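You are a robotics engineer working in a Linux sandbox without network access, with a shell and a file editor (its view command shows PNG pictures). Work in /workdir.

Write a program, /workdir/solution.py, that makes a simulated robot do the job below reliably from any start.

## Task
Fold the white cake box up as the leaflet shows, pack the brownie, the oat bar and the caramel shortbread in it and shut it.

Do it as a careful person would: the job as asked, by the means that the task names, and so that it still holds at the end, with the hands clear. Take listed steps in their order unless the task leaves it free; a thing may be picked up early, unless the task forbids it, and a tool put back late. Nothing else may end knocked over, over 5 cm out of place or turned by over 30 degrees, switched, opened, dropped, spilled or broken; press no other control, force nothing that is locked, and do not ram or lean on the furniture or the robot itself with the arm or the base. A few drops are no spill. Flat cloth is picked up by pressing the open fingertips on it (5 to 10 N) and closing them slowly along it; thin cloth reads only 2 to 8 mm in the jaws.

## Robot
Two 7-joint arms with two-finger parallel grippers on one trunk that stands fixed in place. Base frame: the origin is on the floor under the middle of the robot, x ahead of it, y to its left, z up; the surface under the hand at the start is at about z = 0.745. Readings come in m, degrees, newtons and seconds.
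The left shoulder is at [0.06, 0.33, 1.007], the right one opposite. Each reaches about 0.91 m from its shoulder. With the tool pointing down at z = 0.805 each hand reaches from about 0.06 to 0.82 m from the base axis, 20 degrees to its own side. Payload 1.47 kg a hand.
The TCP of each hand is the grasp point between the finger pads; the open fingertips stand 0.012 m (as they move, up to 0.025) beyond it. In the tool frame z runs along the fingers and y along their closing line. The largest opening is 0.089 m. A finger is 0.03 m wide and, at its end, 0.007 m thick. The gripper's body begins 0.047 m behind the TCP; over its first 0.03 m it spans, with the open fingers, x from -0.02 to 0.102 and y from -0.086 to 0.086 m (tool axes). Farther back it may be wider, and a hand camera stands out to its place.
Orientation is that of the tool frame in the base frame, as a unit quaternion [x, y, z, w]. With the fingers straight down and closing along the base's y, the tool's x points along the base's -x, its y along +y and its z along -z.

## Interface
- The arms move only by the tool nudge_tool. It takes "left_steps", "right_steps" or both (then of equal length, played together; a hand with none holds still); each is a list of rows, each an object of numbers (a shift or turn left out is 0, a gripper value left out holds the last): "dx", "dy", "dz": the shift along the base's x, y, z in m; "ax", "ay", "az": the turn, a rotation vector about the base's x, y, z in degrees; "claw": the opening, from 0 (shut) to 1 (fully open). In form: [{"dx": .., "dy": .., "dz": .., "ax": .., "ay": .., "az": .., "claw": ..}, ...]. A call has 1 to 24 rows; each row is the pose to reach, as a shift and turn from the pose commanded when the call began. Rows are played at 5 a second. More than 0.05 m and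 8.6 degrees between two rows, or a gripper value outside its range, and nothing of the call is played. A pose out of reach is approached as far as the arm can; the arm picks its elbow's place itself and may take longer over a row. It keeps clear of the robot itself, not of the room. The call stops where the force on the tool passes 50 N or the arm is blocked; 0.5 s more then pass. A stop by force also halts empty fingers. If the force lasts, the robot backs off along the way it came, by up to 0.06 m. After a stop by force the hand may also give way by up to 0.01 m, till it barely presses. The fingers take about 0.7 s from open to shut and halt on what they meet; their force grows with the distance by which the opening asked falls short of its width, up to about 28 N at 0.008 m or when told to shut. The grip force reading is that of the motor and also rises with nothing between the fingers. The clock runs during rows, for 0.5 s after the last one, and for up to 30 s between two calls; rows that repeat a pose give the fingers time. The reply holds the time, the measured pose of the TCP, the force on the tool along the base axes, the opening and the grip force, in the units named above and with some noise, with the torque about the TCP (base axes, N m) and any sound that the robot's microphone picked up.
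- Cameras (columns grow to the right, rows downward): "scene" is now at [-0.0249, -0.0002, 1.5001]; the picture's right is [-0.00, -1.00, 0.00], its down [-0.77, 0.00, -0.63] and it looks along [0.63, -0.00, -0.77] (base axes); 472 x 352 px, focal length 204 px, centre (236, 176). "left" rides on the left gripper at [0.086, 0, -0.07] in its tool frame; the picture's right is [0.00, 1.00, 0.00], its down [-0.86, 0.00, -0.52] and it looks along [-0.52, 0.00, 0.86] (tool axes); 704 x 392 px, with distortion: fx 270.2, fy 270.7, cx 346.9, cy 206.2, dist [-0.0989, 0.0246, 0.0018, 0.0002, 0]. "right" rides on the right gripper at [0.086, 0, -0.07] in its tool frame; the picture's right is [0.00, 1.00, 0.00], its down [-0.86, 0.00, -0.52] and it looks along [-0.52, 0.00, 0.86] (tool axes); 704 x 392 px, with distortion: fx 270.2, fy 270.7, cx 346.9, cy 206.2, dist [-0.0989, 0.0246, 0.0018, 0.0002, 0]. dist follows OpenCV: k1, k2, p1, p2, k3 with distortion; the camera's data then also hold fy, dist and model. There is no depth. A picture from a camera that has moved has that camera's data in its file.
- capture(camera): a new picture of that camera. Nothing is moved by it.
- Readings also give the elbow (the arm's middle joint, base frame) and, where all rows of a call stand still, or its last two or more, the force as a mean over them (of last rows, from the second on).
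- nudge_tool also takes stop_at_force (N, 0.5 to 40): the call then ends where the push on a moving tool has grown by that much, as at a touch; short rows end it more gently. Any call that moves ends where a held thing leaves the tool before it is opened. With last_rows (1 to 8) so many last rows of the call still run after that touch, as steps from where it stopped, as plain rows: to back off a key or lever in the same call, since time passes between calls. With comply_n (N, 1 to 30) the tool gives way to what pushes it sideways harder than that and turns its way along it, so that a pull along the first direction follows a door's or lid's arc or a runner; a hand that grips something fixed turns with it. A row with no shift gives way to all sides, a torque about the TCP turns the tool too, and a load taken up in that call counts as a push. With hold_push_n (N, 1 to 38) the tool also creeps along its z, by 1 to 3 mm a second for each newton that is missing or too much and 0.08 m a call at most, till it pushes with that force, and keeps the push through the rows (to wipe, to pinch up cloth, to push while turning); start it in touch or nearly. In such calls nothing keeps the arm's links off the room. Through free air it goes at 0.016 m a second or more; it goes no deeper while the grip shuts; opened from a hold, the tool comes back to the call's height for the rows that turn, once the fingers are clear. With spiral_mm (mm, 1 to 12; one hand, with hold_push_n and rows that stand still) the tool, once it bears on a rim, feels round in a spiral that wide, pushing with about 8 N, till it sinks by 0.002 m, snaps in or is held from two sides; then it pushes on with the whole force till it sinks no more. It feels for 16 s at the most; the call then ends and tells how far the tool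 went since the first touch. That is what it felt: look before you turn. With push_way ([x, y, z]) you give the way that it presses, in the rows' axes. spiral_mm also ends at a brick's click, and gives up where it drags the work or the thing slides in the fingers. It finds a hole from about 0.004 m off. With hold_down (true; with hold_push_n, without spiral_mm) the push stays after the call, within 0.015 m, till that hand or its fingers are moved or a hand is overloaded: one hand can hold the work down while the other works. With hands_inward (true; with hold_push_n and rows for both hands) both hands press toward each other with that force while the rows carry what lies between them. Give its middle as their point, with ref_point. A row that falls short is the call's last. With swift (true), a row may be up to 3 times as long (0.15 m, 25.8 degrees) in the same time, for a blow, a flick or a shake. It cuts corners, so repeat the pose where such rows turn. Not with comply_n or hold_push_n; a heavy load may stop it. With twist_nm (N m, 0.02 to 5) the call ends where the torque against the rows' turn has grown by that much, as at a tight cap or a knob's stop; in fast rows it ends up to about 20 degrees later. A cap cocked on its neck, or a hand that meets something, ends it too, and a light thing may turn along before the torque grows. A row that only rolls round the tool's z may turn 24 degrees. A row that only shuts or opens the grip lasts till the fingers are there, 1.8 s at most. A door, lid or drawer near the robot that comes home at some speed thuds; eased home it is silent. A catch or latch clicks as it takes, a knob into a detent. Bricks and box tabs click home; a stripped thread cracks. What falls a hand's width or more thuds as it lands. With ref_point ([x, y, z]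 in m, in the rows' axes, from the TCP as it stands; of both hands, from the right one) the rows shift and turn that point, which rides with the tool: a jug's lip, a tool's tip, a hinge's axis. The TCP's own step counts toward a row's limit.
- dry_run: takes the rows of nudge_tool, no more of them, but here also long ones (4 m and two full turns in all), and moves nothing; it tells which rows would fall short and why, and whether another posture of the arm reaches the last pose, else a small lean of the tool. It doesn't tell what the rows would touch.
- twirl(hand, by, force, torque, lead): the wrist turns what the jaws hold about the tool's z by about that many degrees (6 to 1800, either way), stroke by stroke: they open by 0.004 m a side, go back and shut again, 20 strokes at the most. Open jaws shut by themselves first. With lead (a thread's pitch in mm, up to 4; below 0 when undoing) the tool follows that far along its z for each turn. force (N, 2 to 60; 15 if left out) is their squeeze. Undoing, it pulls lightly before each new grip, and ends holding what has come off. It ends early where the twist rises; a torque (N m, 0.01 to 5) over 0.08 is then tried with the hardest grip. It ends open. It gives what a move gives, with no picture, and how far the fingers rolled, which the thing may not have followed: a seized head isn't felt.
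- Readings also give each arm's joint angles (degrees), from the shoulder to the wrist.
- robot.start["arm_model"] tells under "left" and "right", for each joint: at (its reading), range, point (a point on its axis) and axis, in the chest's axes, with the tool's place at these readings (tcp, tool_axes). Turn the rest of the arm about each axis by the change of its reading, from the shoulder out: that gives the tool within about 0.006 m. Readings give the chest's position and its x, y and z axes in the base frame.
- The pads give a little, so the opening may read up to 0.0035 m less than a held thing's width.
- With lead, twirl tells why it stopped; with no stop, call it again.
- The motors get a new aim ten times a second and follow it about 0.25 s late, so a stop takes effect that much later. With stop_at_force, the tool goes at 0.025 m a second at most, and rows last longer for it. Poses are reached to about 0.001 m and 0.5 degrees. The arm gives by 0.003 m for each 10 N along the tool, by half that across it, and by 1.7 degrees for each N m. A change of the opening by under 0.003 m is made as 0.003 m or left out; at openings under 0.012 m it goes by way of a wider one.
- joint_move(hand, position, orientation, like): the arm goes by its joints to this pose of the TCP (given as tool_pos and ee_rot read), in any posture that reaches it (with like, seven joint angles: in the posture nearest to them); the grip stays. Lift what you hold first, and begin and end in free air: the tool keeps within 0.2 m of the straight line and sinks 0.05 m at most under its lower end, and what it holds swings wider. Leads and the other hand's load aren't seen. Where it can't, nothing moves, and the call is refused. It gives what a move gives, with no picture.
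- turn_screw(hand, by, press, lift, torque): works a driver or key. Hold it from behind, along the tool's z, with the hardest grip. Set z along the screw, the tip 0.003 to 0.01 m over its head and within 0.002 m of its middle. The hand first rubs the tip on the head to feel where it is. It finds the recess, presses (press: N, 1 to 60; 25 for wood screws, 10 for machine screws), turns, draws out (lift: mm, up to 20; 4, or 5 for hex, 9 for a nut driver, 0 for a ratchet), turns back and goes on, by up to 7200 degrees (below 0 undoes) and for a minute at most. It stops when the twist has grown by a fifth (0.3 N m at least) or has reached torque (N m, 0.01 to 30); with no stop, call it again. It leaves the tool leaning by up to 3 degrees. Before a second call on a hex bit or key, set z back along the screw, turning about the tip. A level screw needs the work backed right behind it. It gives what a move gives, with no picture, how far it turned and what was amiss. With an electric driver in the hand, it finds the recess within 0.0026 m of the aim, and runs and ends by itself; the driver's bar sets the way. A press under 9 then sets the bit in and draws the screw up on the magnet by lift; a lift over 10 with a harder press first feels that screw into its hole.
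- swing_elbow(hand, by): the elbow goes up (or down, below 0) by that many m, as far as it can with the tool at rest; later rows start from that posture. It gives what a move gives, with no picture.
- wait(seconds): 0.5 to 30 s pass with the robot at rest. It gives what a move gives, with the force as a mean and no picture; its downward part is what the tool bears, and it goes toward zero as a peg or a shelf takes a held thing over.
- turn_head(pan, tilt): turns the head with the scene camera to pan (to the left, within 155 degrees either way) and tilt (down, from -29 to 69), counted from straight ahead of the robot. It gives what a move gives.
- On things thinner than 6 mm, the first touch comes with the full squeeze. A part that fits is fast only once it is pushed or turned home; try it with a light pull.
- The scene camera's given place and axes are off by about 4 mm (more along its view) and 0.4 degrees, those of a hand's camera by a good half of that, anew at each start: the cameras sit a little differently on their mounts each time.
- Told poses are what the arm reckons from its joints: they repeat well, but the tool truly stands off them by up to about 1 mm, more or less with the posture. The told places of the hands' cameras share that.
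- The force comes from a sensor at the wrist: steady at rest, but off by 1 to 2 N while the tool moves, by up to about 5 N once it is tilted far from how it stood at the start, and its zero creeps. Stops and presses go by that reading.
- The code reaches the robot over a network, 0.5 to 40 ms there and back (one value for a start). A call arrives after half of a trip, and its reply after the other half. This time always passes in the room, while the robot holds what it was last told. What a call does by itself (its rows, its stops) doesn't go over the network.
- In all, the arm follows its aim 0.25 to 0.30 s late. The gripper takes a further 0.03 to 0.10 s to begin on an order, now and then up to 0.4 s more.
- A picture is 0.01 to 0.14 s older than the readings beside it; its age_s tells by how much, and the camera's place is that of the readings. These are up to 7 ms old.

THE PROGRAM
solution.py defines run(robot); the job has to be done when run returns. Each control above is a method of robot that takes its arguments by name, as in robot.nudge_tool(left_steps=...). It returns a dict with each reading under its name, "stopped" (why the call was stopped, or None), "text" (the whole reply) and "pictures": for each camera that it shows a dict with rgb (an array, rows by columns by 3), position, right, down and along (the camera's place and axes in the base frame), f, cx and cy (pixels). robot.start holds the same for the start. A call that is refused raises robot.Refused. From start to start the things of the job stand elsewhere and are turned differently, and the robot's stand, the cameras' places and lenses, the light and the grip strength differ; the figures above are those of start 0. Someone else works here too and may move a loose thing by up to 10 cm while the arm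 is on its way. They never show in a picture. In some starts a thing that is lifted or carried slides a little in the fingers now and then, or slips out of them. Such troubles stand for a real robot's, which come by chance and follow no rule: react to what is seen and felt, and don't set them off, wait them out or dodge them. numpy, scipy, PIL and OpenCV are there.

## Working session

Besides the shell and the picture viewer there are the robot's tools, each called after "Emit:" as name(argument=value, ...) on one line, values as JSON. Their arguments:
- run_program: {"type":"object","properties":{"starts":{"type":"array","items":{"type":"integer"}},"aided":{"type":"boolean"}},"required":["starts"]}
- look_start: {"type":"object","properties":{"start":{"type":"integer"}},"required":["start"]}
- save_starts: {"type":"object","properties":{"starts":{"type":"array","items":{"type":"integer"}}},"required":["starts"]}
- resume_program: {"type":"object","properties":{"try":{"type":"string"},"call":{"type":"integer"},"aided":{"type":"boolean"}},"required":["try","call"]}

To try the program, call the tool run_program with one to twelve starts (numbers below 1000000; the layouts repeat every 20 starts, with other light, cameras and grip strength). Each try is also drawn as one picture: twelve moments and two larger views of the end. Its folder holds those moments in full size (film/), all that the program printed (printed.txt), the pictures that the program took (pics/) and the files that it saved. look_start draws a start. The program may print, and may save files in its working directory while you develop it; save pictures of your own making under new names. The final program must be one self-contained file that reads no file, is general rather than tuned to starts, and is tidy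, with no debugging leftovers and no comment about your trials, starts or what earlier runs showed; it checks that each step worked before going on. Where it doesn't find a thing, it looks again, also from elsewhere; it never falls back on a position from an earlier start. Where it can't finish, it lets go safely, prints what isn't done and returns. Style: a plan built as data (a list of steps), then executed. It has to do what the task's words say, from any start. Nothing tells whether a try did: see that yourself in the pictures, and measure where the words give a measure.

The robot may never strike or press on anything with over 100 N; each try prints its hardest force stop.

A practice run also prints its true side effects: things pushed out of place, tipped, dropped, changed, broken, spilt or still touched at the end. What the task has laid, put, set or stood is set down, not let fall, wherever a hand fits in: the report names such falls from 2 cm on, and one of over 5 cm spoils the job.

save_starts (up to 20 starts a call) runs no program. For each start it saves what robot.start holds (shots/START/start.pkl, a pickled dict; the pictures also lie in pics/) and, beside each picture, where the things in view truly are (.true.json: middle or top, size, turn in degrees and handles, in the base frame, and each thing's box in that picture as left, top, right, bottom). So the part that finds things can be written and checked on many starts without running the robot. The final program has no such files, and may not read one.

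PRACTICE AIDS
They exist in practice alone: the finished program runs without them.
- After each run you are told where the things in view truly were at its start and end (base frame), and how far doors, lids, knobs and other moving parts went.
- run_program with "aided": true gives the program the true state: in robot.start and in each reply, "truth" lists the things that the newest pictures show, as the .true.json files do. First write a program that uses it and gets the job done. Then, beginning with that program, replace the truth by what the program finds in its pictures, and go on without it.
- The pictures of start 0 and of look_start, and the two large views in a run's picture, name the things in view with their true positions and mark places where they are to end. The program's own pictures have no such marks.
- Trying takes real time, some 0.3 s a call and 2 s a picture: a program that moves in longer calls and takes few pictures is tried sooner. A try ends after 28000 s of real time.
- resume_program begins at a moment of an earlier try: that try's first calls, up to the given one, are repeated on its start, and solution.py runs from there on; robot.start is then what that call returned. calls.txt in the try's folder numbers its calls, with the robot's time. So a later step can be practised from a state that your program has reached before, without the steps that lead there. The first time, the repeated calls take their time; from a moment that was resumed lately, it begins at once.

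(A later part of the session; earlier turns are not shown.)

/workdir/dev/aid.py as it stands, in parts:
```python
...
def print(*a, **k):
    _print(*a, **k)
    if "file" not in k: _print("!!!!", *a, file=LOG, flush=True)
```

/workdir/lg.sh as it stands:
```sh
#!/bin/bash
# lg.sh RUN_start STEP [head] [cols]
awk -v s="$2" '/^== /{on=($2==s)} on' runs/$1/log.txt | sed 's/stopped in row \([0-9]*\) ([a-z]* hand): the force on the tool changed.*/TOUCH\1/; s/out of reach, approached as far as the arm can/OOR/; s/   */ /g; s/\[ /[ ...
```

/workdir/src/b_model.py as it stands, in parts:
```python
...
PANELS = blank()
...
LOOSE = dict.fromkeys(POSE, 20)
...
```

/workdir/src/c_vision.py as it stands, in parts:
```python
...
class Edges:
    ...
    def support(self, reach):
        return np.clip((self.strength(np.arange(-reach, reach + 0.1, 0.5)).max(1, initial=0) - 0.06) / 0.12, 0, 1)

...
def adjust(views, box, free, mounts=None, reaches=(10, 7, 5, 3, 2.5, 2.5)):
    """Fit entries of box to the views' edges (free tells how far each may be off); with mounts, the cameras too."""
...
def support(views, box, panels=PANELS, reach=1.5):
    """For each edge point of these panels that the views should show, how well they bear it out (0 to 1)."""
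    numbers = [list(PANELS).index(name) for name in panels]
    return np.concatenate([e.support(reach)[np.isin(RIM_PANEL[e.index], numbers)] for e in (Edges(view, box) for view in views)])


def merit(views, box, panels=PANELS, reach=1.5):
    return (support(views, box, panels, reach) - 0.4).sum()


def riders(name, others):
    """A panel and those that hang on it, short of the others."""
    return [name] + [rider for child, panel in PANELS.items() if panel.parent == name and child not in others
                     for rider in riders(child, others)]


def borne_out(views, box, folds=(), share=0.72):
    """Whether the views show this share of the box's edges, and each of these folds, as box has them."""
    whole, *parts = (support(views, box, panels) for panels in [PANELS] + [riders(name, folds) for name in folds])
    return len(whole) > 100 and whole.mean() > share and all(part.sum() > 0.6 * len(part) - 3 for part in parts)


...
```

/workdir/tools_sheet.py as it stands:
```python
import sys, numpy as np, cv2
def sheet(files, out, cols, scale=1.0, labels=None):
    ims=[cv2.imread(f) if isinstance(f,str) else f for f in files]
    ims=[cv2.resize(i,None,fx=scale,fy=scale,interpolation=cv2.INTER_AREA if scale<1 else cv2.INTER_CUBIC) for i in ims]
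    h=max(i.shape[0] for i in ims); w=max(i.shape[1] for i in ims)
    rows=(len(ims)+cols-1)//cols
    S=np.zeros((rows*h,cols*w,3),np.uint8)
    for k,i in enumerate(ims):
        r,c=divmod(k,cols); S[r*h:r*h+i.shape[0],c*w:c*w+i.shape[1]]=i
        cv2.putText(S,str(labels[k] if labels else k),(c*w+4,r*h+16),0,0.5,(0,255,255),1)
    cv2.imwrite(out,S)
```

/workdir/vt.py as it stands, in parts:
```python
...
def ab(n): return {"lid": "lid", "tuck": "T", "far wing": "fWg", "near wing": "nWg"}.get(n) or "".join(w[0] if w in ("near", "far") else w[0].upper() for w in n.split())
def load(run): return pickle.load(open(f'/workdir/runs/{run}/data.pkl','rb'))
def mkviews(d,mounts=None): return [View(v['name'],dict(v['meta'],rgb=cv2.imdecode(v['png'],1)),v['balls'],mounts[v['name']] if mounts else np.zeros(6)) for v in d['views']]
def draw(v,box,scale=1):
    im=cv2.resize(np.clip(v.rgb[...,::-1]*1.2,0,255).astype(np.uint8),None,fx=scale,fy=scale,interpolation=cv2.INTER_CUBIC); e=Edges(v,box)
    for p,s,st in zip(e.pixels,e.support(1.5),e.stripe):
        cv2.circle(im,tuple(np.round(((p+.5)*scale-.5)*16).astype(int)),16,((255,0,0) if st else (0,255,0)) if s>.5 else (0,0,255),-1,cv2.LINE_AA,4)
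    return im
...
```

```bash
cd /workdir
cat vt.py | head -40; cat t1.py
```

```text
import pickle,glob,time,sys,os
import numpy as np,cv2
np.set_printoptions(precision=1,suppress=True,linewidth=200)
for f in sorted(glob.glob('/workdir/src/*.py')): exec(compile(open(f).read(),f,'exec'))
from tools_sheet import sheet
def ab(n): return {"lid": "lid", "tuck": "T", "far wing": "fWg", "near wing": "nWg"}.get(n) or "".join(w[0] if w in ("near", "far") else w[0].upper() for w in n.split())
def load(run): return pickle.load(open(f'/workdir/runs/{run}/data.pkl','rb'))
def mkviews(d,mounts=None): return [View(v['name'],dict(v['meta'],rgb=cv2.imdecode(v['png'],1)),v['balls'],mounts[v['name']] if mounts else np.zeros(6)) for v in d['views']]
def draw(v,box,scale=1):
    im=cv2.resize(np.clip(v.rgb[...,::-1]*1.2,0,255).astype(np.uint8),None,fx=scale,fy=scale,interpolation=cv2.INTER_CUBIC); e=Edges(v,box)
    for p,s,st in zip(e.pixels,e.support(1.5),e.stripe):
        cv2.circle(im,tuple(np.round(((p+.5)*scale-.5)*16).astype(int)),16,((255,0,0) if st else (0,255,0)) if s>.5 else (0,0,255),-1,cv2.LINE_AA,4)
    return im
def pose(b): return np.array([b[k] for k in POSE])
def mounts_of(D):
    M={k:np.zeros(6) for k in CAMERAS}; adjust(mkviews(D[1]),D[1]['box'],dict.fromkeys(POSE,20),M); return M
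from vt import *
USUAL={'fS':90,'nS':90,'FW':(46,90),'WT':(4,80),'IW':(33,99)}
def usual(d,n,i):
    st=d['step']
    if 'side' in n: return 90
    if ' ear' in n: return 86 if ' ear' in st else -40
    if 'raise the front' in st: return {'front wall':46,'wall top':4,'inner wall':33}[n]
    if 'roll' in st: return {'front wall':90,'wall top':80,'inner wall':99}[n]
    if 'lift the lid' in st: return {'lid':11,'tuck':0}[n]
    if 'back wall' in st: return {'back wall':26,'lid':12,'tuck':0}[n]
    if 'wing' in n: return 90
    if 'tuck' in st: return 49
    if d['args']==('lid','tuck'): return d['prior'][n]
    return 90
for r in sys.argv[1:]:
    D=load(r); M=mounts_of(D); box=dict(D[1]['box']); last=D[1]['box']
    for i,d in enumerate(D):
        if d['kind']!='look': continue
        V=mkviews(d,M); t=time.time()
        box.update({k:v for k,v in d['prior'].items() if v!=last[k]}); last=d['box']
        box=fit(V,{**box,**{n:usual(d,n,i) for n in d['args']}},d['args']); S=support(V,box)
        other=[f"{ab(n)}{box[n]-d['box'][n]:+.0f}" for n in PANELS if n not in d['args'] and abs(box[n]-d['box'][n])>3]
        if max([0]+[abs(box[n]-d['box'][n]) for n in d['args']])>2.5 or np.abs(pose(box)-pose(d['box'])).max()>2 or S.mean()<.7 or not borne_out(V,box,d['args']):
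          print(i,d['step'][-12:],pose(box)-pose(d['box']),'%.2f/%d'%(S.mean(),len(S)),*['%s=%.0f%+.1f(%d/%d)'%(ab(n),d['box'][n],box[n]-d['box'][n],s.sum(),len(s)) for n in d['args'] for s in [support(V,box,[n])]],borne_out(V,box,d['args']),'E%.1f'%np.linalg.norm(np.subtract(*[rim_points(panel_frames(b),np.arange(len(RIM_PANEL)),np.zeros(len(RIM_PANEL))) for b in (box,d['box'])]),axis=1).max(),'%.1fs'%(time.time()-t))
```

```bash
cd /workdir; cat > t4.py <<'E'
from vt import *
ims=[]
for r,step,name in (('066_start64','far wing','far wing'),('066_start71','far wing','far wing'),('065_start61','far wing','far wing')):
    D=load(r); d=[d for d in D if step in d['step'] and d['args']][-1]; V=mkviews(d,d['mounts']); b=d['found']
    print(r,'true',d['box'][name],[(a,int(support(V,{**b,name:a},[name]).sum()),len(support(V,{**b,name:a},[name]))) for a in (50,55,60,65,70,80,85,90,95)])
    if len(ims)<4: ims+=[draw(V[0],b),draw(V[1],b)]
cv2.imwrite('view/a.png',np.vstack([np.hstack(ims[:2]),np.hstack(ims[2:4])]))
E
python3 t4.py
```

```text
066_start64 true 61.3 [(50, 47, 60), (55, 62, 73), (60, 70, 75), (65, 65, 76), (70, 59, 74), (80, 58, 70), (85, 58, 70), (90, 56, 66), (95, 38, 70)]
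066_start71 true 57.2 [(50, 66, 76), (55, 72, 79), (60, 69, 80), (65, 61, 78), (70, 60, 72), (80, 60, 72), (85, 60, 72), (90, 55, 68), (95, 42, 73)]
065_start61 true 91.5 [(50, 39, 62), (55, 42, 61), (60, 47, 61), (65, 49, 61), (70, 50, 61), (80, 54, 61), (85, 60, 61), (90, 57, 57), (95, 55, 61)]
```

View /workdir/view/a.png

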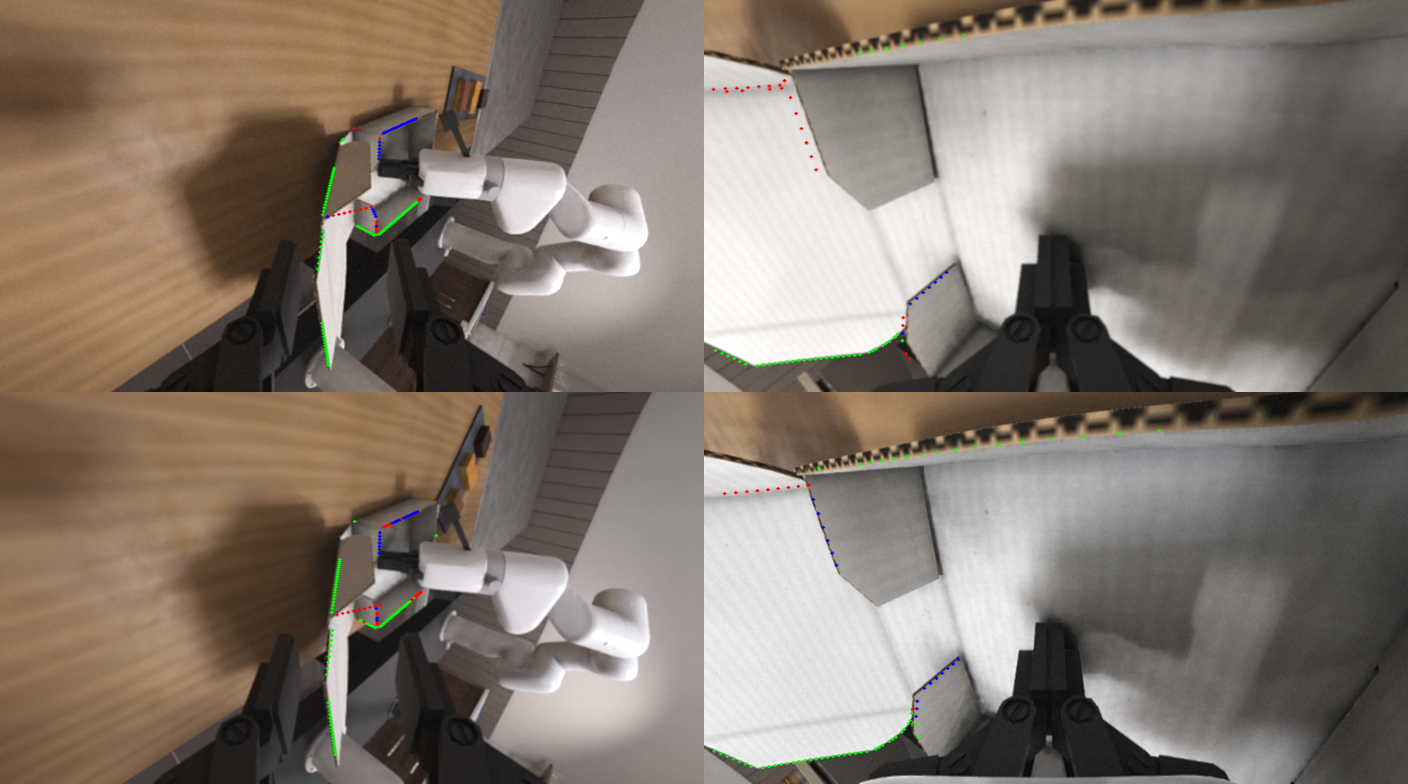

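```bash
cd /workdir; cat > t5.py <<'E'
from vt import *
def one(r):
    out=[]
    for d in load(r):
        if d['kind']!='look' or not d['args']: continue
        V=mkviews(d,d['mounts']); box=d['prior']; moved=d['args']; T=d['box']
        free = {**{name: 0.5 for name in PANELS if abs(box[name]) > 3}, **dict.fromkeys(moved, 3), **LOOSE}
        best=rival=adjust(V,box,free)
        for name in moved:
            rival = max(({**rival, name: angle} for angle in np.arange(-60, 101, 4.0)),
                    key=lambda state: merit(V, state, riders(name, moved), 2.5) - 0.03 * abs(state[name] - box[name]))
        e=lambda b:max(abs(b[n]-T[n]) for n in moved)
        if max(abs(rival[n]-best[n]) for n in moved)>6:
            rival=adjust(V,rival,free)
            if max(abs(rival[n]-best[n]) for n in moved)>5 or e(best)>7: out.append(f"{r[2:3]}_{r[-2:]} {d['step'][-14:]} gain {merit(V,rival)-merit(V,best):.0f} best {e(best):.0f} rival {e(rival):.0f} {int(borne_out(V,best,moved))} "+' '.join(f'{ab(n)}={T[n]:.0f}/{best[n]:.0f}/{rival[n]:.0f}' for n in moved if abs(best[n]-rival[n])>4 or abs(best[n]-T[n])>6))
        elif e(best)>7: out.append(f"{r} {d['step'][-14:]} MISSED "+' '.join(f'{ab(n)}={T[n]:.0f}/{best[n]:.0f}' for n in moved))
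    return out
if __name__=='__main__':
    from multiprocessing import Pool
    cv2.setNumThreads(1)
    rs=[p.split('/')[-1] for a in sys.argv[1:] for p in sorted(glob.glob(f'runs/{a}*'))]
    for o in Pool(2).imap(one,rs):
        for l in o: print(l,flush=True)
E
OMP_NUM_THREADS=1 OPENBLAS_NUM_THREADS=1 timeout 570 python3 t5.py 065 066 2>&1 | cut -c1-130 | sort -k2,3 | head -90
```

```text
5_61  over the ears gain 22 best 2 rival 53 1 WT=79/80/75 IW=100/100/47
5_62  over the ears gain 23 best 1 rival 74 1 WT=79/80/90 IW=100/100/26
5_63  over the ears gain 18 best 1 rival 54 1 WT=79/80/73 IW=100/100/46
5_65  over the ears gain -3 best 2 rival 71 1 WT=78/79/86 IW=101/99/30
5_66  over the ears gain -21 best 2 rival 50 1 FW=90/89/84 WT=79/81/28
5_67  over the ears gain -8 best 1 rival 54 1 WT=79/79/73 IW=100/99/46
5_68  over the ears gain 25 best 2 rival 73 1 WT=81/80/89 IW=98/100/25
5_77  over the ears gain 61 best 40 rival 80 1 FW=49/50/43 WT=18/6/99 IW=72/33/-5
5_77  over the ears gain 78 best 40 rival 82 1 FW=51/52/46 WT=18/6/98 IW=72/33/-10
6_64  over the ears gain 20 best 1 rival 83 1 WT=79/80/97 IW=100/100/17
6_67  over the ears gain -4 best 2 rival 57 1 WT=79/80/75 IW=100/100/44
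6_69  over the ears gain 24 best 1 rival 57 1 WT=80/80/74 IW=99/100/42
6_71  over the ears gain 8 best 1 rival 61 1 IW=100/100/39
6_72  over the ears gain 4 best 2 rival 67 1 IW=99/101/32
6_75  over the ears gain 23 best 1 rival 54 1 WT=79/80/73 IW=100/100/46
6_76  over the ears gain 0 best 1 rival 66 1 IW=99/100/33
6_77  over the ears gain 7 best 1 rival 67 1 IW=99/100/32
6_78  over the ears gain 18 best 2 rival 54 1 WT=78/80/74 IW=100/100/47
6_79  over the ears gain 7 best 2 rival 57 1 WT=78/81/76 IW=100/101/44
5_61  the back wall gain 1 best 1 rival 5 1 lid=14/13/19 T=-1/-1/-6
5_63  the back wall gain 15 best 0 rival 7 1 BW=28/27/23 lid=13/14/20 T=-1/-1/-6
5_65  the back wall gain -22 best 3 rival 30 1 BW=35/33/14 lid=8/9/38 T=3/-0/-18
5_66  the back wall gain -64 best 3 rival 56 1 BW=35/32/78 lid=9/11/-47 T=-0/-1/13
5_67  the back wall gain 2 best 3 rival 5 1 lid=13/13/18 T=-1/2/-3
6_69  the back wall gain 5 best 1 rival 9 1 BW=28/28/20 lid=12/11/21 T=-1/-1/-6
6_71  the back wall gain -24 best 3 rival 11 1 BW=30/31/24 lid=13/12/23 T=-0/-4/-11
6_78  the back wall gain 3 best 1 rival 4 1 lid=13/12/18 T=-1/-0/-5
6_79  the back wall gain -4 best 4 rival 15 1 BW=35/33/26 lid=8/9/21 T=3/-1/-13
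6_64 ar back ear in gain -5 best 0 rival 142 1 nBE=86/85/-56
6_64 d the far wing gain 18 best 27 rival 0 1 fWg=61/89/62
6_69 d the far wing gain 28 best 66 rival 0 0 fWg=25/91/26
6_71 d the far wing gain 17 best 33 rival 2 1 fWg=57/90/55
6_71 d the far wing gain 33 best 53 rival 2 0 fWg=38/91/35
6_71 he far side up gain 122 best 67 rival 2 0 fS=17/84/15 fFE=0/-45/0 fBE=0/-37/1
5_61 shut the lid gain -60 best 2 rival 139 1 lid=81/82/92 T=96/94/-44
5_62 shut the lid gain 20 best 7 rival 29 1 lid=75/82/76 T=96/94/67
5_63 shut the lid gain 2 best 0 rival 30 1 T=94/94/64
5_65 shut the lid gain -14 best 2 rival 16 1 lid=79/78/73 T=96/94/80
5_66 shut the lid gain 17 best 3 rival 10 1 T=49/52/60
5_66 shut the lid gain 7 best 2 rival 31 1 T=96/94/65
5_68 shut the lid gain -159 best 2 rival 19 1 BW=89/87/70 lid=91/92/100
5_68 shut the lid gain -31 best 1 rival 27 1 T=94/94/67
6_64 shut the lid gain -14 best 4 rival 11 1 BW=32/30/24 lid=14/18/25
6_64 shut the lid gain 133 best 44 rival 75 0 BW=66/22/103 lid=23/11/98
6_64 shut the lid gain 150 best 35 rival 4 0 BW=66/31/63 lid=24/18/28
6_67 shut the lid gain -31 best 2 rival 36 1 lid=82/82/88 T=96/94/60
6_69 shut the lid gain -6 best 1 rival 22 1 T=94/94/72
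6_71 shut the lid gain -7 best 2 rival 9 1 BW=33/32/26 lid=15/17/24
6_71 shut the lid gain 138 best 29 rival 3 0 BW=66/36/63 lid=25/19/28
6_71 shut the lid gain 183 best 38 rival 2 0 BW=66/27/64 lid=24/11/26
6_71 shut the lid gain 84 best 5 rival 1 0 BW=37/33/38
6_72 shut the lid gain 16 best 2 rival 24 1 T=96/94/72
6_75 shut the lid gain -19 best 2 rival 25 1 T=94/94/68
6_75 shut the lid gain -57 best 0 rival 21 1 lid=70/70/65 T=47/47/26
6_76 shut the lid gain -26 best 3 rival 136 1 lid=85/82/92 T=92/94/-44
6_77 shut the lid gain -21 best 2 rival 33 1 T=93/94/60
6_78 shut the lid gain 13 best 2 rival 20 1 T=96/94/76
6_79 shut the lid gain -12 best 2 rival 28 1 T=96/94/68
6_79 shut the lid gain -76 best 2 rival 7 1 BW=90/88/83
5_61 the front wall gain -14 best 3 rival 59 1 WT=4/6/58 IW=37/34/-22
5_62 the front wall gain -8 best 1 rival 75 1 WT=6/4/81 IW=33/32/101
5_63 the front wall gain -1 best 2 rival 52 1 WT=7/5/55 IW=32/33/-21
5_65 the front wall gain -5 best 3 rival 97 1 WT=3/5/95 IW=37/34/-61
5_65 the front wall gain 1 best 18 rival 5 1 FW=2/7/1 WT=3/8/-1 IW=26/8/31
5_66 the front wall gain -20 best 3 rival 63 1 WT=5/5/61 IW=36/33/-27
5_67 the front wall gain -0 best 2 rival 12 1 WT=4/5/-8 IW=35/33/46
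5_68 the front wall gain -22 best 5 rival 67 1 WT=4/5/63 IW=38/34/-29
5_77 the front wall gain 3 best 2 rival 54 1 WT=4/5/53 IW=35/33/-19
6_64 the front wall gain -4 best 3 rival 58 1 WT=6/6/58 IW=37/34/-21
6_67 the front wall gain 1 best 6 rival 99 1 WT=1/5/96 IW=39/33/-60
6_69 the front wall gain -14 best 3 rival 77 1 WT=4/5/75 IW=36/33/-41
6_69 the front wall gain 116 best 47 rival 2 0 FW=0/47/1 IW=25/34/23
6_71 the front wall gain 0 best 1 rival 55 1 WT=6/4/56 IW=31/32/-24
6_72 the front wall gain -4 best 13 rival 24 1 WT=16/5/-5 IW=20/33/44
6_73 the front wall gain 128 best 47 rival 5 0 FW=0/48/1 IW=27/34/22
6_73 the front wall gain 132 best 48 rival 1 0 FW=0/48/1 WT=1/6/1 IW=27/34/25
6_73 the front wall gain 133 best 46 rival 5 0 FW=1/48/2 IW=27/34/21
6_75 the front wall gain -2 best 1 rival 61 1 WT=4/4/60 IW=33/32/-28
6_76 the front wall gain 5 best 4 rival 75 1 WT=4/5/73 IW=37/33/-39
6_77 the front wall gain -13 best 3 rival 55 1 WT=4/5/53 IW=36/33/-19
6_78 the front wall gain 2 best 0 rival 71 1 WT=5/5/73 IW=32/33/-39
6_79 the front wall gain 3 best 4 rival 78 1 WT=1/4/74 IW=36/32/-42
```

```bash
cd /workdir; ./lg.sh 066_start71 2 34 130 | tail -24; ./lg.sh 066_start69 10 9 150; ./lg.sh 066_start78 18 18 150
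```

```text
 49 64s L [159.7 -15.6 4.4] F[0.2 0. 0.1] j7=18 |[-1 0 1] t0
 50 66s L [154. -15.5 -0.3] F[2. -0.4 3.5] j7=18 |[-1 0 1] t0
 51 67s L [150.9 -15.4 -0.4] F[5.3 -0.7 3.8] j7=18 R [-1.2 -14.9 7.1] F[-7.1 -1.1 25.6] j7=124 |[-1 0 1] t0
 52 69s L [151.1 -15.3 0.7] F[15.7 -1.1 0. ] j7=19 fS=1 |[-1 0 1] t0
 53 70s L [150.9 -15.2 -0.2] F[13.3 -1. 1.5] j7=19 fS=0 |[-1 0 1] t0
 54 73s L [141.3 -15.3 29.7] F[12.6 0. 3. ] j7=18 fS=36 |[-1 0 1] t0
 55 75s L [158.5 -16. 23.8] F[0.3 -0.2 0.3] j7=18 R [-1.4 -14.7 7.3] F[-4. 0.4 25.1] j7=124 fS=14 |[-1 0 1] t0
 56 77s L [159.5 19.7 2.2] F[0. -0.1 0.2] j7=14 |[-1 0 1] t0
 57 80s L [143.2 19.4 25.3] F[4.8 0.3 -1.8] j7=14 fS=33 |[-1 0 1] t0
 58 82s L [104.9 19.5 39.6] F[0.2 -0.2 0.2] j7=1 fS=17 |[-1 0 1] t0
 59 84s L [64.8 18.9 12. ] F[0.3 0.3 0.1] j7=-1 |[-1 0 1] t0
 60 86s L [118.6 19.7 37.6] F[0.4 -0.1 0. ] w0.0/19 j7=1 |[-1 0 1] t0
 61 89s L [64.6 19.3 11.5] F[-0.4 -0.2 -0.2] j7=-1 |[-1 0 1] t0
 62 91s L [118. 19.3 38. ] F[0.3 -0.3 -0.2] j7=1 |[-1 0 1] t0
 63 93s L [65.2 18.9 12.1] F[0.5 0. 0.2] j7=-1 |[-1 0 1] t0
 64 95s L [118.4 18.8 37.6] F[0.3 -0.1 0.2] j7=1 |[-1 0 1] t0
 65 96s L [121.6 19.2 99.9] F[-0.2 -0.3 0.4] j7=2 |[-1 0 1] t0
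 look [434.6 197. -0. ] err [0.4 0.4 -0.2] 0.95 fS=16.9-1.8 fFE=0.1+0.3 fBE=0.2+0.4 3.8s
!!!! fold the far side up: the far side stands at 15 degrees
 69 103s R [-0. -14.5 107.9] F[-0.8 -0.4 -0.3] j7=129 |[-1 -1 1] t0
 70 106s L [160.1 -15.5 99.5] F[0.5 0.1 -0.4] j7=18 |[-1 -1 1] t0
 71 107s R [1.4 -14.7 101.3] F[-1. -0.2 -0.2] j7=128 |[-1 -1 1] t0
 look [433.5 197.4 -0.3] err [-0.6 1.2 -0.3] 0.98 0.3s
 75 109s R [1. -14.7 71.3] F[-0.8 -0.3 -0.2] j7=127 |[0 -1 1] t0
== 10 fold the far back ear in (after call 248)
 look [490.6 147.1 1.2] err [2.7 -1.3 0. ] 0.86 0.3s
 252 410s L [109.7 129.4 103.3] F[0. 0.4 0.2] w80.1/0 j7=-105 |[-3 1 1] t0
 253 418s L [107. 130.2 33.8] F[-2.4 1.5 2.6] w3.3/5 j7=-104 |[-2 2 1] t0
 254 423s L [45.6 106.5 35.3] F[1.1 2.5 0.2] w3.3/4 j7=-12 |[-2 2 1] t0
 255 429s L [69.8 46.5 35. ] F[-6.5 5.4 4.5] w4.8/6 j7=80 |[-1 2 2] t0
 256 431s L [42.3 92. 35.3] F[2.1 2. -0.8] w3.3/5 j7=7 |[-1 2 1] t0
 257 436s L [41.9 92. 35.3] F[-1.5 1.1 -0.2] w3.3/5 j7=7 |[-1 2 1] t0
 258 440s L [42. 92.1 35.4] F[-0.4 1.8 -0.2] w3.3/5 j7=7 |[-1 2 1] t0
== 18 pack the caramel shortbread (after call 387)
 388 635s R [18.9 -29.8 133.9] F[0.1 0.5 -0.3] w60.8/0 j7=50 |[1 0 1] t0
 389 638s R [114.9 -360.3 227.6] F[-0.3 0.6 -0.9] w86.8/0 j7=24 |[1 0 1] t0
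 cake caramel shortbread [641. -349. 753. 20.] true [641. -349. 753. -160. 0.] True
 look [483.7 158.1 1.3] err [-0.7 0.2 -0.1] 0.90 0.3s
 394 640s R [146.7 -509.8 87.2] F[-0.1 0.7 0.1] w58.0/0 j7=-23
 cake caramel shortbread [641. -350. 753. 20.] true [641. -349. 753. -160. 0.] True
 396 642s R [147.1 -511.5 49.1] F[0.1 0.5 -0.2] w58.0/0 j7=-23
 397 643s R [146.4 -512. 29.8] F[-0.7 0.3 0.7] w58.0/1 j7=-24 TOUCH7
!!!! pack the caramel shortbread: the fingers meet something beside the caramel shortbread
 398 645s R [146.3 -511.1 34.7] F[-0. -0.1 -0.2] w77.6/0 j7=-23
 399 648s R [146.4 -511.3 154.8] F[0. 0. -0.4] w77.6/0 j7=-23
 look [484.1 158.1 1.4] err [-0.2 0.1 0.1] 0.93 0.3s
 403 649s R [145.3 -511.5 154.5] F[0.2 -0.1 -0.1] w77.6/0 j7=-23
 404 651s R [113.7 -362.2 228.6] F[-0.7 0.3 -0.6] w86.5/0 j7=24
 cake caramel shortbread [639. -319. 753. 19.] true [639. -319. 753. -160. 0.] True
 look [483.6 158.2 1.3] err [-0.8 0.3 -0.1] 0.90 0.3s
 409 654s R [144.4 -480.2 87.4] F[-0. -0.2 -0.4] w58.5/0 j7=-18
```

```bash
cd /workdir; ls; wc -l src/*; cat mk.py
```

```text
cal.py
ck.py
dev
errs.py
geo.py
jt.py
kin.py
lg.sh
mk.py
mock.py
pics
rect.py
runs
shots
show.py
solution.py
src
start0
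t1.py
t2.py
t3.py
t4.py
t5.py
tools_sheet.py
top.py
view
vt.py
   53 src/a_head.py
   89 src/b_model.py
  213 src/c_vision.py
   74 src/d_table.py
   72 src/e_cakes.py
  186 src/f_arms.py
  114 src/g_job.py
  359 src/h_fold.py
  145 src/i_pack.py
   48 src/j_shut.py
   74 src/k_plan.py
 1427 total
"""mk.py MODE [stop=N] [from=RUNDIR:STEP] [tries=N]"""
import sys,glob,pickle,base64
mode=sys.argv[1]; o=dict(a.split('=') for a in sys.argv[2:])
src=''.join(open(f).read() for f in sorted(glob.glob('src/*.py')))
if mode!='final':
    state=''
    if 'from' in o:
        d,k=o['from'].split(':'); d=glob.glob('runs/'+d)[0]; s=pickle.load(open(d+'/states.pkl','rb'))[int(k)]; state=base64.b64encode(s).decode()
        print('resume',d,'call',pickle.loads(s)['calls'])
    if 'tries' in o: src=src.replace('troubled = False\n    for _ in range(3):','troubled = False\n    for _ in range(%s):'%o['tries'])
    src+=f'\nMODE={mode!r}; STOP={o.get("stop")}; STATE={state!r}\n'+open('dev/aid.py').read()
    if 'extra' in o: src+=open(o['extra']).read()
open('solution.py','w').write(src); compile(src,'s','exec'); print(len(src.split('\n')),'lines')
```

```bash
cd /workdir; cat src/h_fold*
```

```text
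# ---------------------------------------------------------------- bringing the box to the work place

SIDE = {-1: "near", 1: "far"}
WIDE_LOOK = {"left": (Aim(np.array([470.0, 400.0, 1020.0]), down(90), 0.0), [-10, 0, 0, 110, 0, 70, 80]),
             "right": (Aim(np.array([470.0, -300.0, 1020.0]), down(-90), 0.0), [10, 0, 0, 110, 0, 70, 100])}
SLIDE_LEAN = {"left": turn("x", -10) * down(0), "right": turn("x", 10) * down(0)}


def over_blank(job, z, pose=None):
    return {hand: job.at(point + UP * z, SLIDE_LEAN[hand], pose=pose) for hand, point in zip(HANDS, SLIDE_POINTS)}


def together(stages):
    return {hand: [stage[hand] for stage in stages] for hand in HANDS}


def stand_back(job):
    for hand in HANDS:
        job.go(hand, [shifted(job.aims[hand], UP * max(1020 - job.aims[hand].position[2], 0))])
        job.jump(hand, *WIDE_LOOK[hand])


def survey(job):
    """Find the blank from afar and from above, and map the table round it."""
    job.move({hand: [job.aims[hand]._replace(width=0.0)] for hand in HANDS})
    views = job.views("left", "right")
    stand_back(job)
    views += job.views(*CAMERAS)
    job.find_blank(views)
    job.move(together([over_blank(job, 170)]))
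    views += job.views("left", "right")
    job.find_blank(views)
    card, view = place(patch(-70, 70, -100, 100), *job.pose), views[-1]
    job.white = np.median(view.sample(view.rgb, view.pixels(card[None, view.shows(card)]))[0], axis=0)
    job.table = Table(views, job.box)


def slide_blank(job):
    """Slide the flat blank under both hands' fingertips to where both arms reach all round it."""
    goal = job.table.best_place(FOLDING_PRINT)
    for _ in range(6):
        job.move(together([over_blank(job, 70)]))
        job.look()
        if (np.abs(job.pose - goal) < (7, 10, 3)).all():
            return
        way = job.table.way(job.pose, goal + np.clip(0.6 * (goal - job.pose), (-14, -20, -7), (14, 20, 7)))
        job.move(together([over_blank(job, 70), over_blank(job, 12)]))
        job.move(together([over_blank(job, -2)]), 3)
        job.move(together([over_blank(job, -2, pose) for pose in [job.pose] * 3 + list(way)]), 10, hold_push_n=11, push_way=[0, 0, -1])
        job.move(together([over_blank(job, z, way[-1]) for z in (1, 4, 8, 70)]))
        for hand in HANDS:
            job.settle(hand)
        job.box.update(zip(POSE, job.pose + 0.75 * (way[-1] - job.pose)))
    raise Trouble("the blank does not slide to the work place")


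def slide_tray(job):
    """Drag the half-made box by its floor to where its lid can be worked."""
    goal = job.table.best_place(CLOSING_PRINT)
    if np.linalg.norm((job.pose - goal)[:2]) > 15:
        job.pin(DRAG_PIN)
        shift = np.r_[(goal - job.pose)[:2], 0]
        job.go("right", [shifted(job.aims["right"], shift)], 8)
        job.box.update(x=goal[0], y=goal[1])
        job.unpin()


# ---------------------------------------------------------------- folding

SIDE_PINS = {1: Pin("right", (0, -15), turn("x", 20) * down(-90), 26), -1: Pin("left", (0, 15), turn("x", -28) * down(90), 26)}
FRONT_PIN = Pin("left", (0, 60), turn("x", -20) * down(90), 24)
DRAG_PIN = Pin("right", (0, 0), turn("x", 10) * down(-90), 8)
BACK_PIN = Pin("right", (38, -52), turn("y", 6) * turn("x", 11) * down(-90), 15)
LID_PIN = Pin("right", (0, 25), turn("x", 28) * down(0), 29)


def polar(angle, along, across=0.0):
    return along * cs(angle) + across * cs(angle - 90)


class Stroke:
    """Moves of a shut hand's narrow face in the upright plane across a crease: outward from it, and up."""

    FACE = (-15, 0, 0)

    def __init__(self, job, hand, crease, way):
        self.job, self.hand, self.crease = job, hand, np.r_[crease, 0]
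        self.axes = np.array([np.r_[cs(way), 0], UP])
        self.rotation = turn("z", way) * turn("y", 1.5) * down(0)

    def at(self, point):
        return self.job.at(self.crease + point @ self.axes, self.rotation, 0, self.FACE)

    def go(self, points, step=35.0, **options):
        self.job.go(self.hand, [self.at(point) for point in points], step, **options)

    def where(self):
        return self.axes @ (self.job.tip(self.hand, self.FACE) - self.crease)

    def felt(self):
        return self.axes @ self.job.force(self.hand)

    def braced(self, points, force, step):
        """Go through points while the hand that holds down leans outward by this much more."""
        job, holder = self.job, self.job.pinned.hand
        lean = give(holder, job.aims[holder], turn("z", job.box["yaw"]).apply(self.axes[0] * force))
        job.move({self.hand: [self.at(point) for point in points], holder: [shifted(job.aims[holder], lean)] * len(points)}, step)

    def lift(self, flap, length, force, angle):
        """Press on a flat flap's edge and take it up by friction. Gives the edge's distance, or None if it is up and free."""
        for _ in range(3):
            self.go([(length + 6, 70), (length + 6, 20)])
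            if self.job.go(self.hand, [self.at((length + 6, 5))], 5, stop_at_force=8):
                raise Trouble(f"something lies beside the {flap}")
            self.go([(length + 6, -2.5), (length - 2, -3)], 2)
            floor, loaded = self.where()[1], np.array([length - 2 - force / 3, -4])
            self.braced([loaded], force / 2, 1.5)
            for _ in range(4):
                push, bearing = self.felt()
                if abs(force - push) < force / 12 and 1 < bearing < 5:
                    break
                loaded += np.clip((push - force) / 1.6, -5, 5), np.clip((bearing - 3) / 2.5, -2, 2)
                self.go([loaded], 1)
            reach = self.where()[0]
            slack = loaded - (reach, floor - 1.5)
            self.go([polar(a, reach) + (0, floor) + slack * (1 + min(a, 20) / 150, 1) for a in np.linspace(0, angle, 13)], 20)
            if np.linalg.norm(self.felt()) > 3:
                return reach
            self.drop(length, force)
            self.go([(length + 6, 70)])
            self.job.look({flap: angle / 4})
            if self.job.box[flap] > 8:
                return None
        raise Trouble(f"the {flap} slips off the fingers")

    def drop(self, length, force):
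        self.braced([(length + 5, self.where()[1] - 6)], -force / 2, 5)


def fold_side(job, side):
    """Lift a side, push it upright and work its crease until it stays there."""
    pin, flap = SIDE_PINS[side], SIDE[side] + " side"
    hand = "left" if side > 0 else "right"
    stroke = Stroke(job, hand, (side * 86.5, pin.point[1]), 90 - side * 90)
    job.unpin()
    job.travel(hand, job.at((side * 60, side * 170, 120), stroke.rotation), stroke.at((57, 100)))
    job.pin(pin, (side * 3, 0))
    rise = [(polar(a, 51.5, 1.5)[0] - 4, min(39.5, 51.5 * cs(a)[1] - 3.4)) for a in range(14, 91, 10)]
    if job.box[flap] < 8 and stroke.lift(flap, 51.5, 14.5, 34):
        stroke.drop(51.5, 14.5)
    stroke.crease[1] = side * 20
    stroke.go([(57.5, 20), (57.5, 2)], 10)
    stroke.go([(47.2, 2)] + rise[:3], 4)
    stroke.rotation = turn("x", -side * 10) * stroke.rotation
    stroke.go(rise[3:], 6.5)

    def on(angle):
        return polar(angle, 40, 1.5) + (0, 1.5)

    deepest = on(159) - (0, 5)
    for _ in range(3):
        stroke.go([on(a) for a in range(80, 141, 12)] + [(on(140) + deepest) / 2, deepest], 10)
        for _ in range(3):
            missing = on(159) - stroke.where()
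            if missing[1] > -1:
                break
            deepest = deepest + missing * (1, 1.1)
            stroke.go([deepest], 2)
        stroke.go([on(a) for a in range(140, 60, -12)], 15)
    stroke.go([(20, 100)])


def span(start, end, step=8):
    return np.linspace(start, end, int(abs(end - start) / step) + 2)[1:]


def fold_ear(job, side, end):
    """Grip an ear from above and turn it far in, a few times, so that it stays square."""
    hand, pin, cycles = ("left", BACK_PIN, 4) if end > 0 else ("right", FRONT_PIN, 3)
    upright, flap = np.array([side * 0.035, 0, 1]), np.array([0.0, end, 0.0])
    rest = job.box[SIDE[side] + (" back ear" if end > 0 else " front ear")]
    first, wide = (rest, 40) if rest > 30 else (max(rest, -25), 80)

    def at(angle, width=0.0, above=0.0):
        twist = turn(unit(upright) * side * end, angle)
        point = np.array([side * 86.5, end * 88.2, 1.5]) + upright * (33 + above) + twist.apply(flap * 46)
        return job.at(point, twist * aim(-upright, -side * flap), width)

    if job.pinned is not pin:
        job.unpin()
        job.travel(hand, job.at((-60, end * 170, 120), down(0)))
    job.pin(pin, (0, end * 3))
    job.travel(hand, at(first, wide, 70))
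    job.go(hand, [at(first, wide * share) for share in (1, 0.75, 0.5, 0.25, 0.05, 0, 0)], 15)
    for start in [first] + [86] * (cycles - 1):
        job.go(hand, [at(a) for a in (*span(start, 160), *span(160, 86))])
    job.go(hand, [at(86, 10), at(86, 20), at(86, 24), at(86, 24, 75)])


def raise_front_wall(job):
    """Curl the inner wall up, raise the front wall by it and crease both over the box."""
    stroke = Stroke(job, "right", (0, -91.5), -90)
    job.pin(FRONT_PIN, (0, -3))
    job.travel("right", stroke.at((114, 110)))
    job.look()
    curl = Stroke(job, "right", (0, -146), -90)
    if sum(job.box[name] for name in ("front wall", "wall top", "inner wall")) < 15 and curl.lift("inner wall", 54, 13, 60):
        curl.drop(54, 13)
    stroke.go([(114, 25), (114, 4)], 15)
    reach = 105
    for _ in range(6):
        stroke.go([(reach, 4)], 3)
        missing = 5 - stroke.felt()[0]
        if missing < 1.5 or job.box["front wall"] > 15:
            break
        reach -= min(missing / 1.5, 3)
    stroke.go([polar(a, np.interp(a, (15, 45), (reach + 1, 101))) - (0, 10) for a in range(15, 100, 10)], 10)
    over = [polar(a, 42, 1.5) + (-3.3, 52.7) for a in range(110, 171, 10)]
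    stroke.go(over, 8)
    stroke.go(over[::-1] + [(10, 92), (55, 85), (55, 130)], 20)


def roll_front_wall(job):
    """Roll the inner wall over the ears between the open jaws, pinch it to the wall and press its tabs home."""
    def jaws(inner, outer, z):
        return job.at((35, -91.5 - (inner + outer) / 2, z), down(0), outer - inner)

    def on_inner_wall(wall, bend):
        reach, z = polar(wall, 51.2) + polar(wall + 10, 6.6) + polar(wall + bend, 35, 1.5) + (0, 1.5)
        return jaws(reach + 7, reach + 67, z)

    def tucking(angle):
        return jaws(-2 - angle / 15 - 36 * cs(angle)[0], np.interp(angle, (10, 30), (12, 1.5)), 60 - angle / 15 - 36 * cs(angle)[1])

    def pinching(width):
        return job.at((38, -88.5, 13), turn("y", 12) * down(0), width)

    if job.box["front wall"] < 25:
        raise_front_wall(job)
    job.pin(FRONT_PIN, (0, -2))
    job.travel("right", jaws(72, 132, 125))
    job.go("right", [jaws(72, 132, 76)], 15)
    job.go("right", [on_inner_wall(wall, 50) for wall in range(50, 91, 10)]
           + [on_inner_wall(90, 65), on_inner_wall(90, 75), jaws(-36, 16, 61)], 6)
    for angles in (range(10, 51, 10), range(60, 91, 10)):
        job.go("right", [tucking(a) for a in angles], 2)
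        if np.linalg.norm(job.force("right")) > 22:
            raise Trouble("the inner wall jams")
    job.go("right", [jaws(-8.1, 1.5, 18)._replace(width=0)] * 3)
    for _ in range(3):
        opening = max(job.measured("right").width + 3, 16)
        job.go("right", [job.at((35, -88.5, 19), down(0), opening), pinching(opening)], 2)
        job.grip("right", 0, 0, 0)
        if 7 < job.measured("right").width < 11.5:
            break
    else:
        raise Trouble("the jaws do not hold the rolled wall")
    job.box["y"] += job.tip("right")[1] + 88.7
    job.go("right", [pinching(16)._replace(width=0)], 2)
    job.unpin()
    presser = turn("y", -15) * turn("x", -20) * down(90)
    job.go("left", [job.at((-55, 0, 90), presser), job.at((-55, -82, 80), presser)], 20)
    job.go("left", [job.at((-55, -82, 60), presser)], 3)
    job.clicks = 0
    for force in (15, 25, 35):
        job.press("left", -UP * force)
    for width in (3, 6, 8, 0, 3, 6, 8, 10):
        if job.clicks < 2:
            job.grip("right", width, width, width)
    job.ease_off("left", 40)
    job.go("left", [job.at((-50, 90, 110), presser)])
    job.grip("right", 12, 16, 20, 30, 40)
    job.go("right", [shifted(job.aims["right"], UP * 100)], 20)
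    if job.clicks < 2:
        raise Trouble("the tabs have not clicked home")


def lid_frame(wall, lid):
    """For these angles of back wall and lid: the lid's crease, the way along the lid, and its inner normal."""
    return np.r_[0, polar(wall, 51) + (91.6, 1.5)], np.r_[0, cs(wall + lid)], np.r_[0, cs(wall + lid + 90)]


def on_tuck(job, wall, lid, tuck, width=0.0, out=22.0, pull=0.0):
    crease, along, normal = lid_frame(wall, lid)
    flap = cs(tuck) @ np.array([along, normal])
    return job.at(crease + along * (174 + pull) + flap * out, aim(-flap, np.array([1, 0, 0])), width)


def lift_lid(job):
    """Lift the lid by its end until it stays high enough to be gripped."""
    stroke = Stroke(job, "left", (0, 142.6), 90)
    job.travel("left", stroke.at((223.5, 120)))
    job.pin(LID_PIN, (0, 1))
    reach = job.box["lid"] < 8 and stroke.lift("lid", 218.5, 9, 22)
    if reach:
        stroke.go([polar(a, reach - depth) for a, depth in ((26, 5), (30, 4), (34, 3), (38, 2), (42, 1))], 10)
        stroke.go([polar(a, reach + 3) - (0, 6) for a in (36, 28, 20)] + [(reach + 15, 60), (reach + 15, 130)], 25)


def raise_back_wall(job):
    """Take the lid by its tuck and swing the back wall upright with it, twice."""
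    job.pin(LID_PIN, (0, -2))
    wall, lid = job.box["back wall"], job.box["lid"]
    tuck = max(0, 30 - wall - lid)
    job.travel("left", on_tuck(job, wall, lid, tuck, 60, 80))
    job.go("left", [on_tuck(job, wall, lid, tuck, width) for width in (60, 45, 30, 15, 3, 0, 0)], 20)
    for angles in ((*span(wall, 20, 5), *span(20, 99, 10), *span(99, 32, 10)), (*span(32, 99, 10), *span(99, 32, 10))):
        job.go("left", [on_tuck(job, a, 12, max(0, tuck - a), pull=3) for a in angles])
    job.go("left", [on_tuck(job, 32, 12, 0, width) for width in (10, 20, 40, 60)] + [on_tuck(job, 32, 12, 0, 60, 80)])


def fold_wing(job, side):
    """Twist a wing over, then pinch it flat on the lid so that it stays square."""
    job.pin(LID_PIN, (side * 3.5, 0))
    crease, along, normal = lid_frame(job.box["back wall"], job.box["lid"])
    flap, rest = np.array([side, 0.0, 0.0]), job.box[SIDE[side] + " wing"]

    def tool(tilt):
        return aim(-cs(tilt) @ np.array([along, flap]), flap)

    def gripping(angle, width=0.0, tilt=14, out=36, up=134):
        twist = turn(np.cross(flap, normal), angle)
        return job.at(crease + along * up + flap * 81.7 + twist.apply(flap * out), twist * tool(tilt), width)

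    def jaws(out, front, back):
        point = crease + along * 141 + flap * out + normal * (front + back) / 2
        return job.at(point, tool(np.interp(out, (65, 112), (22, 8))), front - back, Stroke.FACE)

    def pressing(angle):
        out, front = polar(angle, 36, 1.5)
        return jaws(81.7 + out, front - np.interp(angle, (90, 170), (2, 0)), -1.5 - np.interp(angle, (105, 128), (12, 0)))

    rolls = [turn(along, angle) * aim(-along, np.array([1.0, 0, 0])) for angle in range(0, -91 + side * 90, -60)]
    job.travel("left", job.at(crease + along * 255 + (60, 0, 0), rolls[0], 60))
    job.go("left", [job.at(crease + along * 255 + roll.apply([120, 0, 0]) * (1, 0, 0), roll, 60) for roll in rolls])
    if rest < 40:
        job.go("left", [gripping(rest, 60, 0, 40, 200)] + [gripping(rest, width) for width in (60, 45, 30, 15, 3, 0, 0)], 20)
        job.go("left", [gripping(a) for a in (*span(rest, 126), *span(126, 63))] + [gripping(63, w) for w in (10, 20, 30)]
               + [gripping(63, 30, 10, 45, 180), gripping(0, 44, 5, 50, 180)])
    job.go("left", [jaws(112, 29, -14)], 20)
    job.go("left", [pressing(a) for a in range(70, 131, 10)], 6)
    job.go("left", [pressing(a) for a in range(140, 171, 10)] + [jaws(46, 1.5, 1.5)] * 3, 3)
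    job.go("left", [pressing(a) for a in range(160, 69, -10)], 8)
    job.go("left", [jaws(112, 29, -14), job.at(crease + along * 190 + flap * 120, tool(0), 43),
                    job.at(crease + along * 255 + flap * 100, tool(0), 43)])


def fold_tuck(job):
    """Twist the tuck over."""
    job.pin(LID_PIN)
    wall, lid, rest = (job.box[name] for name in ("back wall", "lid", "tuck"))
    job.travel("left", on_tuck(job, wall, lid, rest, 60, 96))
    job.go("left", [on_tuck(job, wall, lid, rest, width, 24) for width in (60, 45, 30, 15, 3, 0, 0)], 20)
    job.go("left", [on_tuck(job, wall, lid, a, 0, 24, 1) for a in (*span(rest, 106, 6), *span(106, 50, 6))])
    job.go("left", [on_tuck(job, wall, lid, 50, width, 24) for width in (10, 20, 40)] + [on_tuck(job, wall, lid, 50, 40, 90)])
    job.travel("left", job.at((0, 330, 250), turn("x", -30) * down(0)))
    job.unpin()
```

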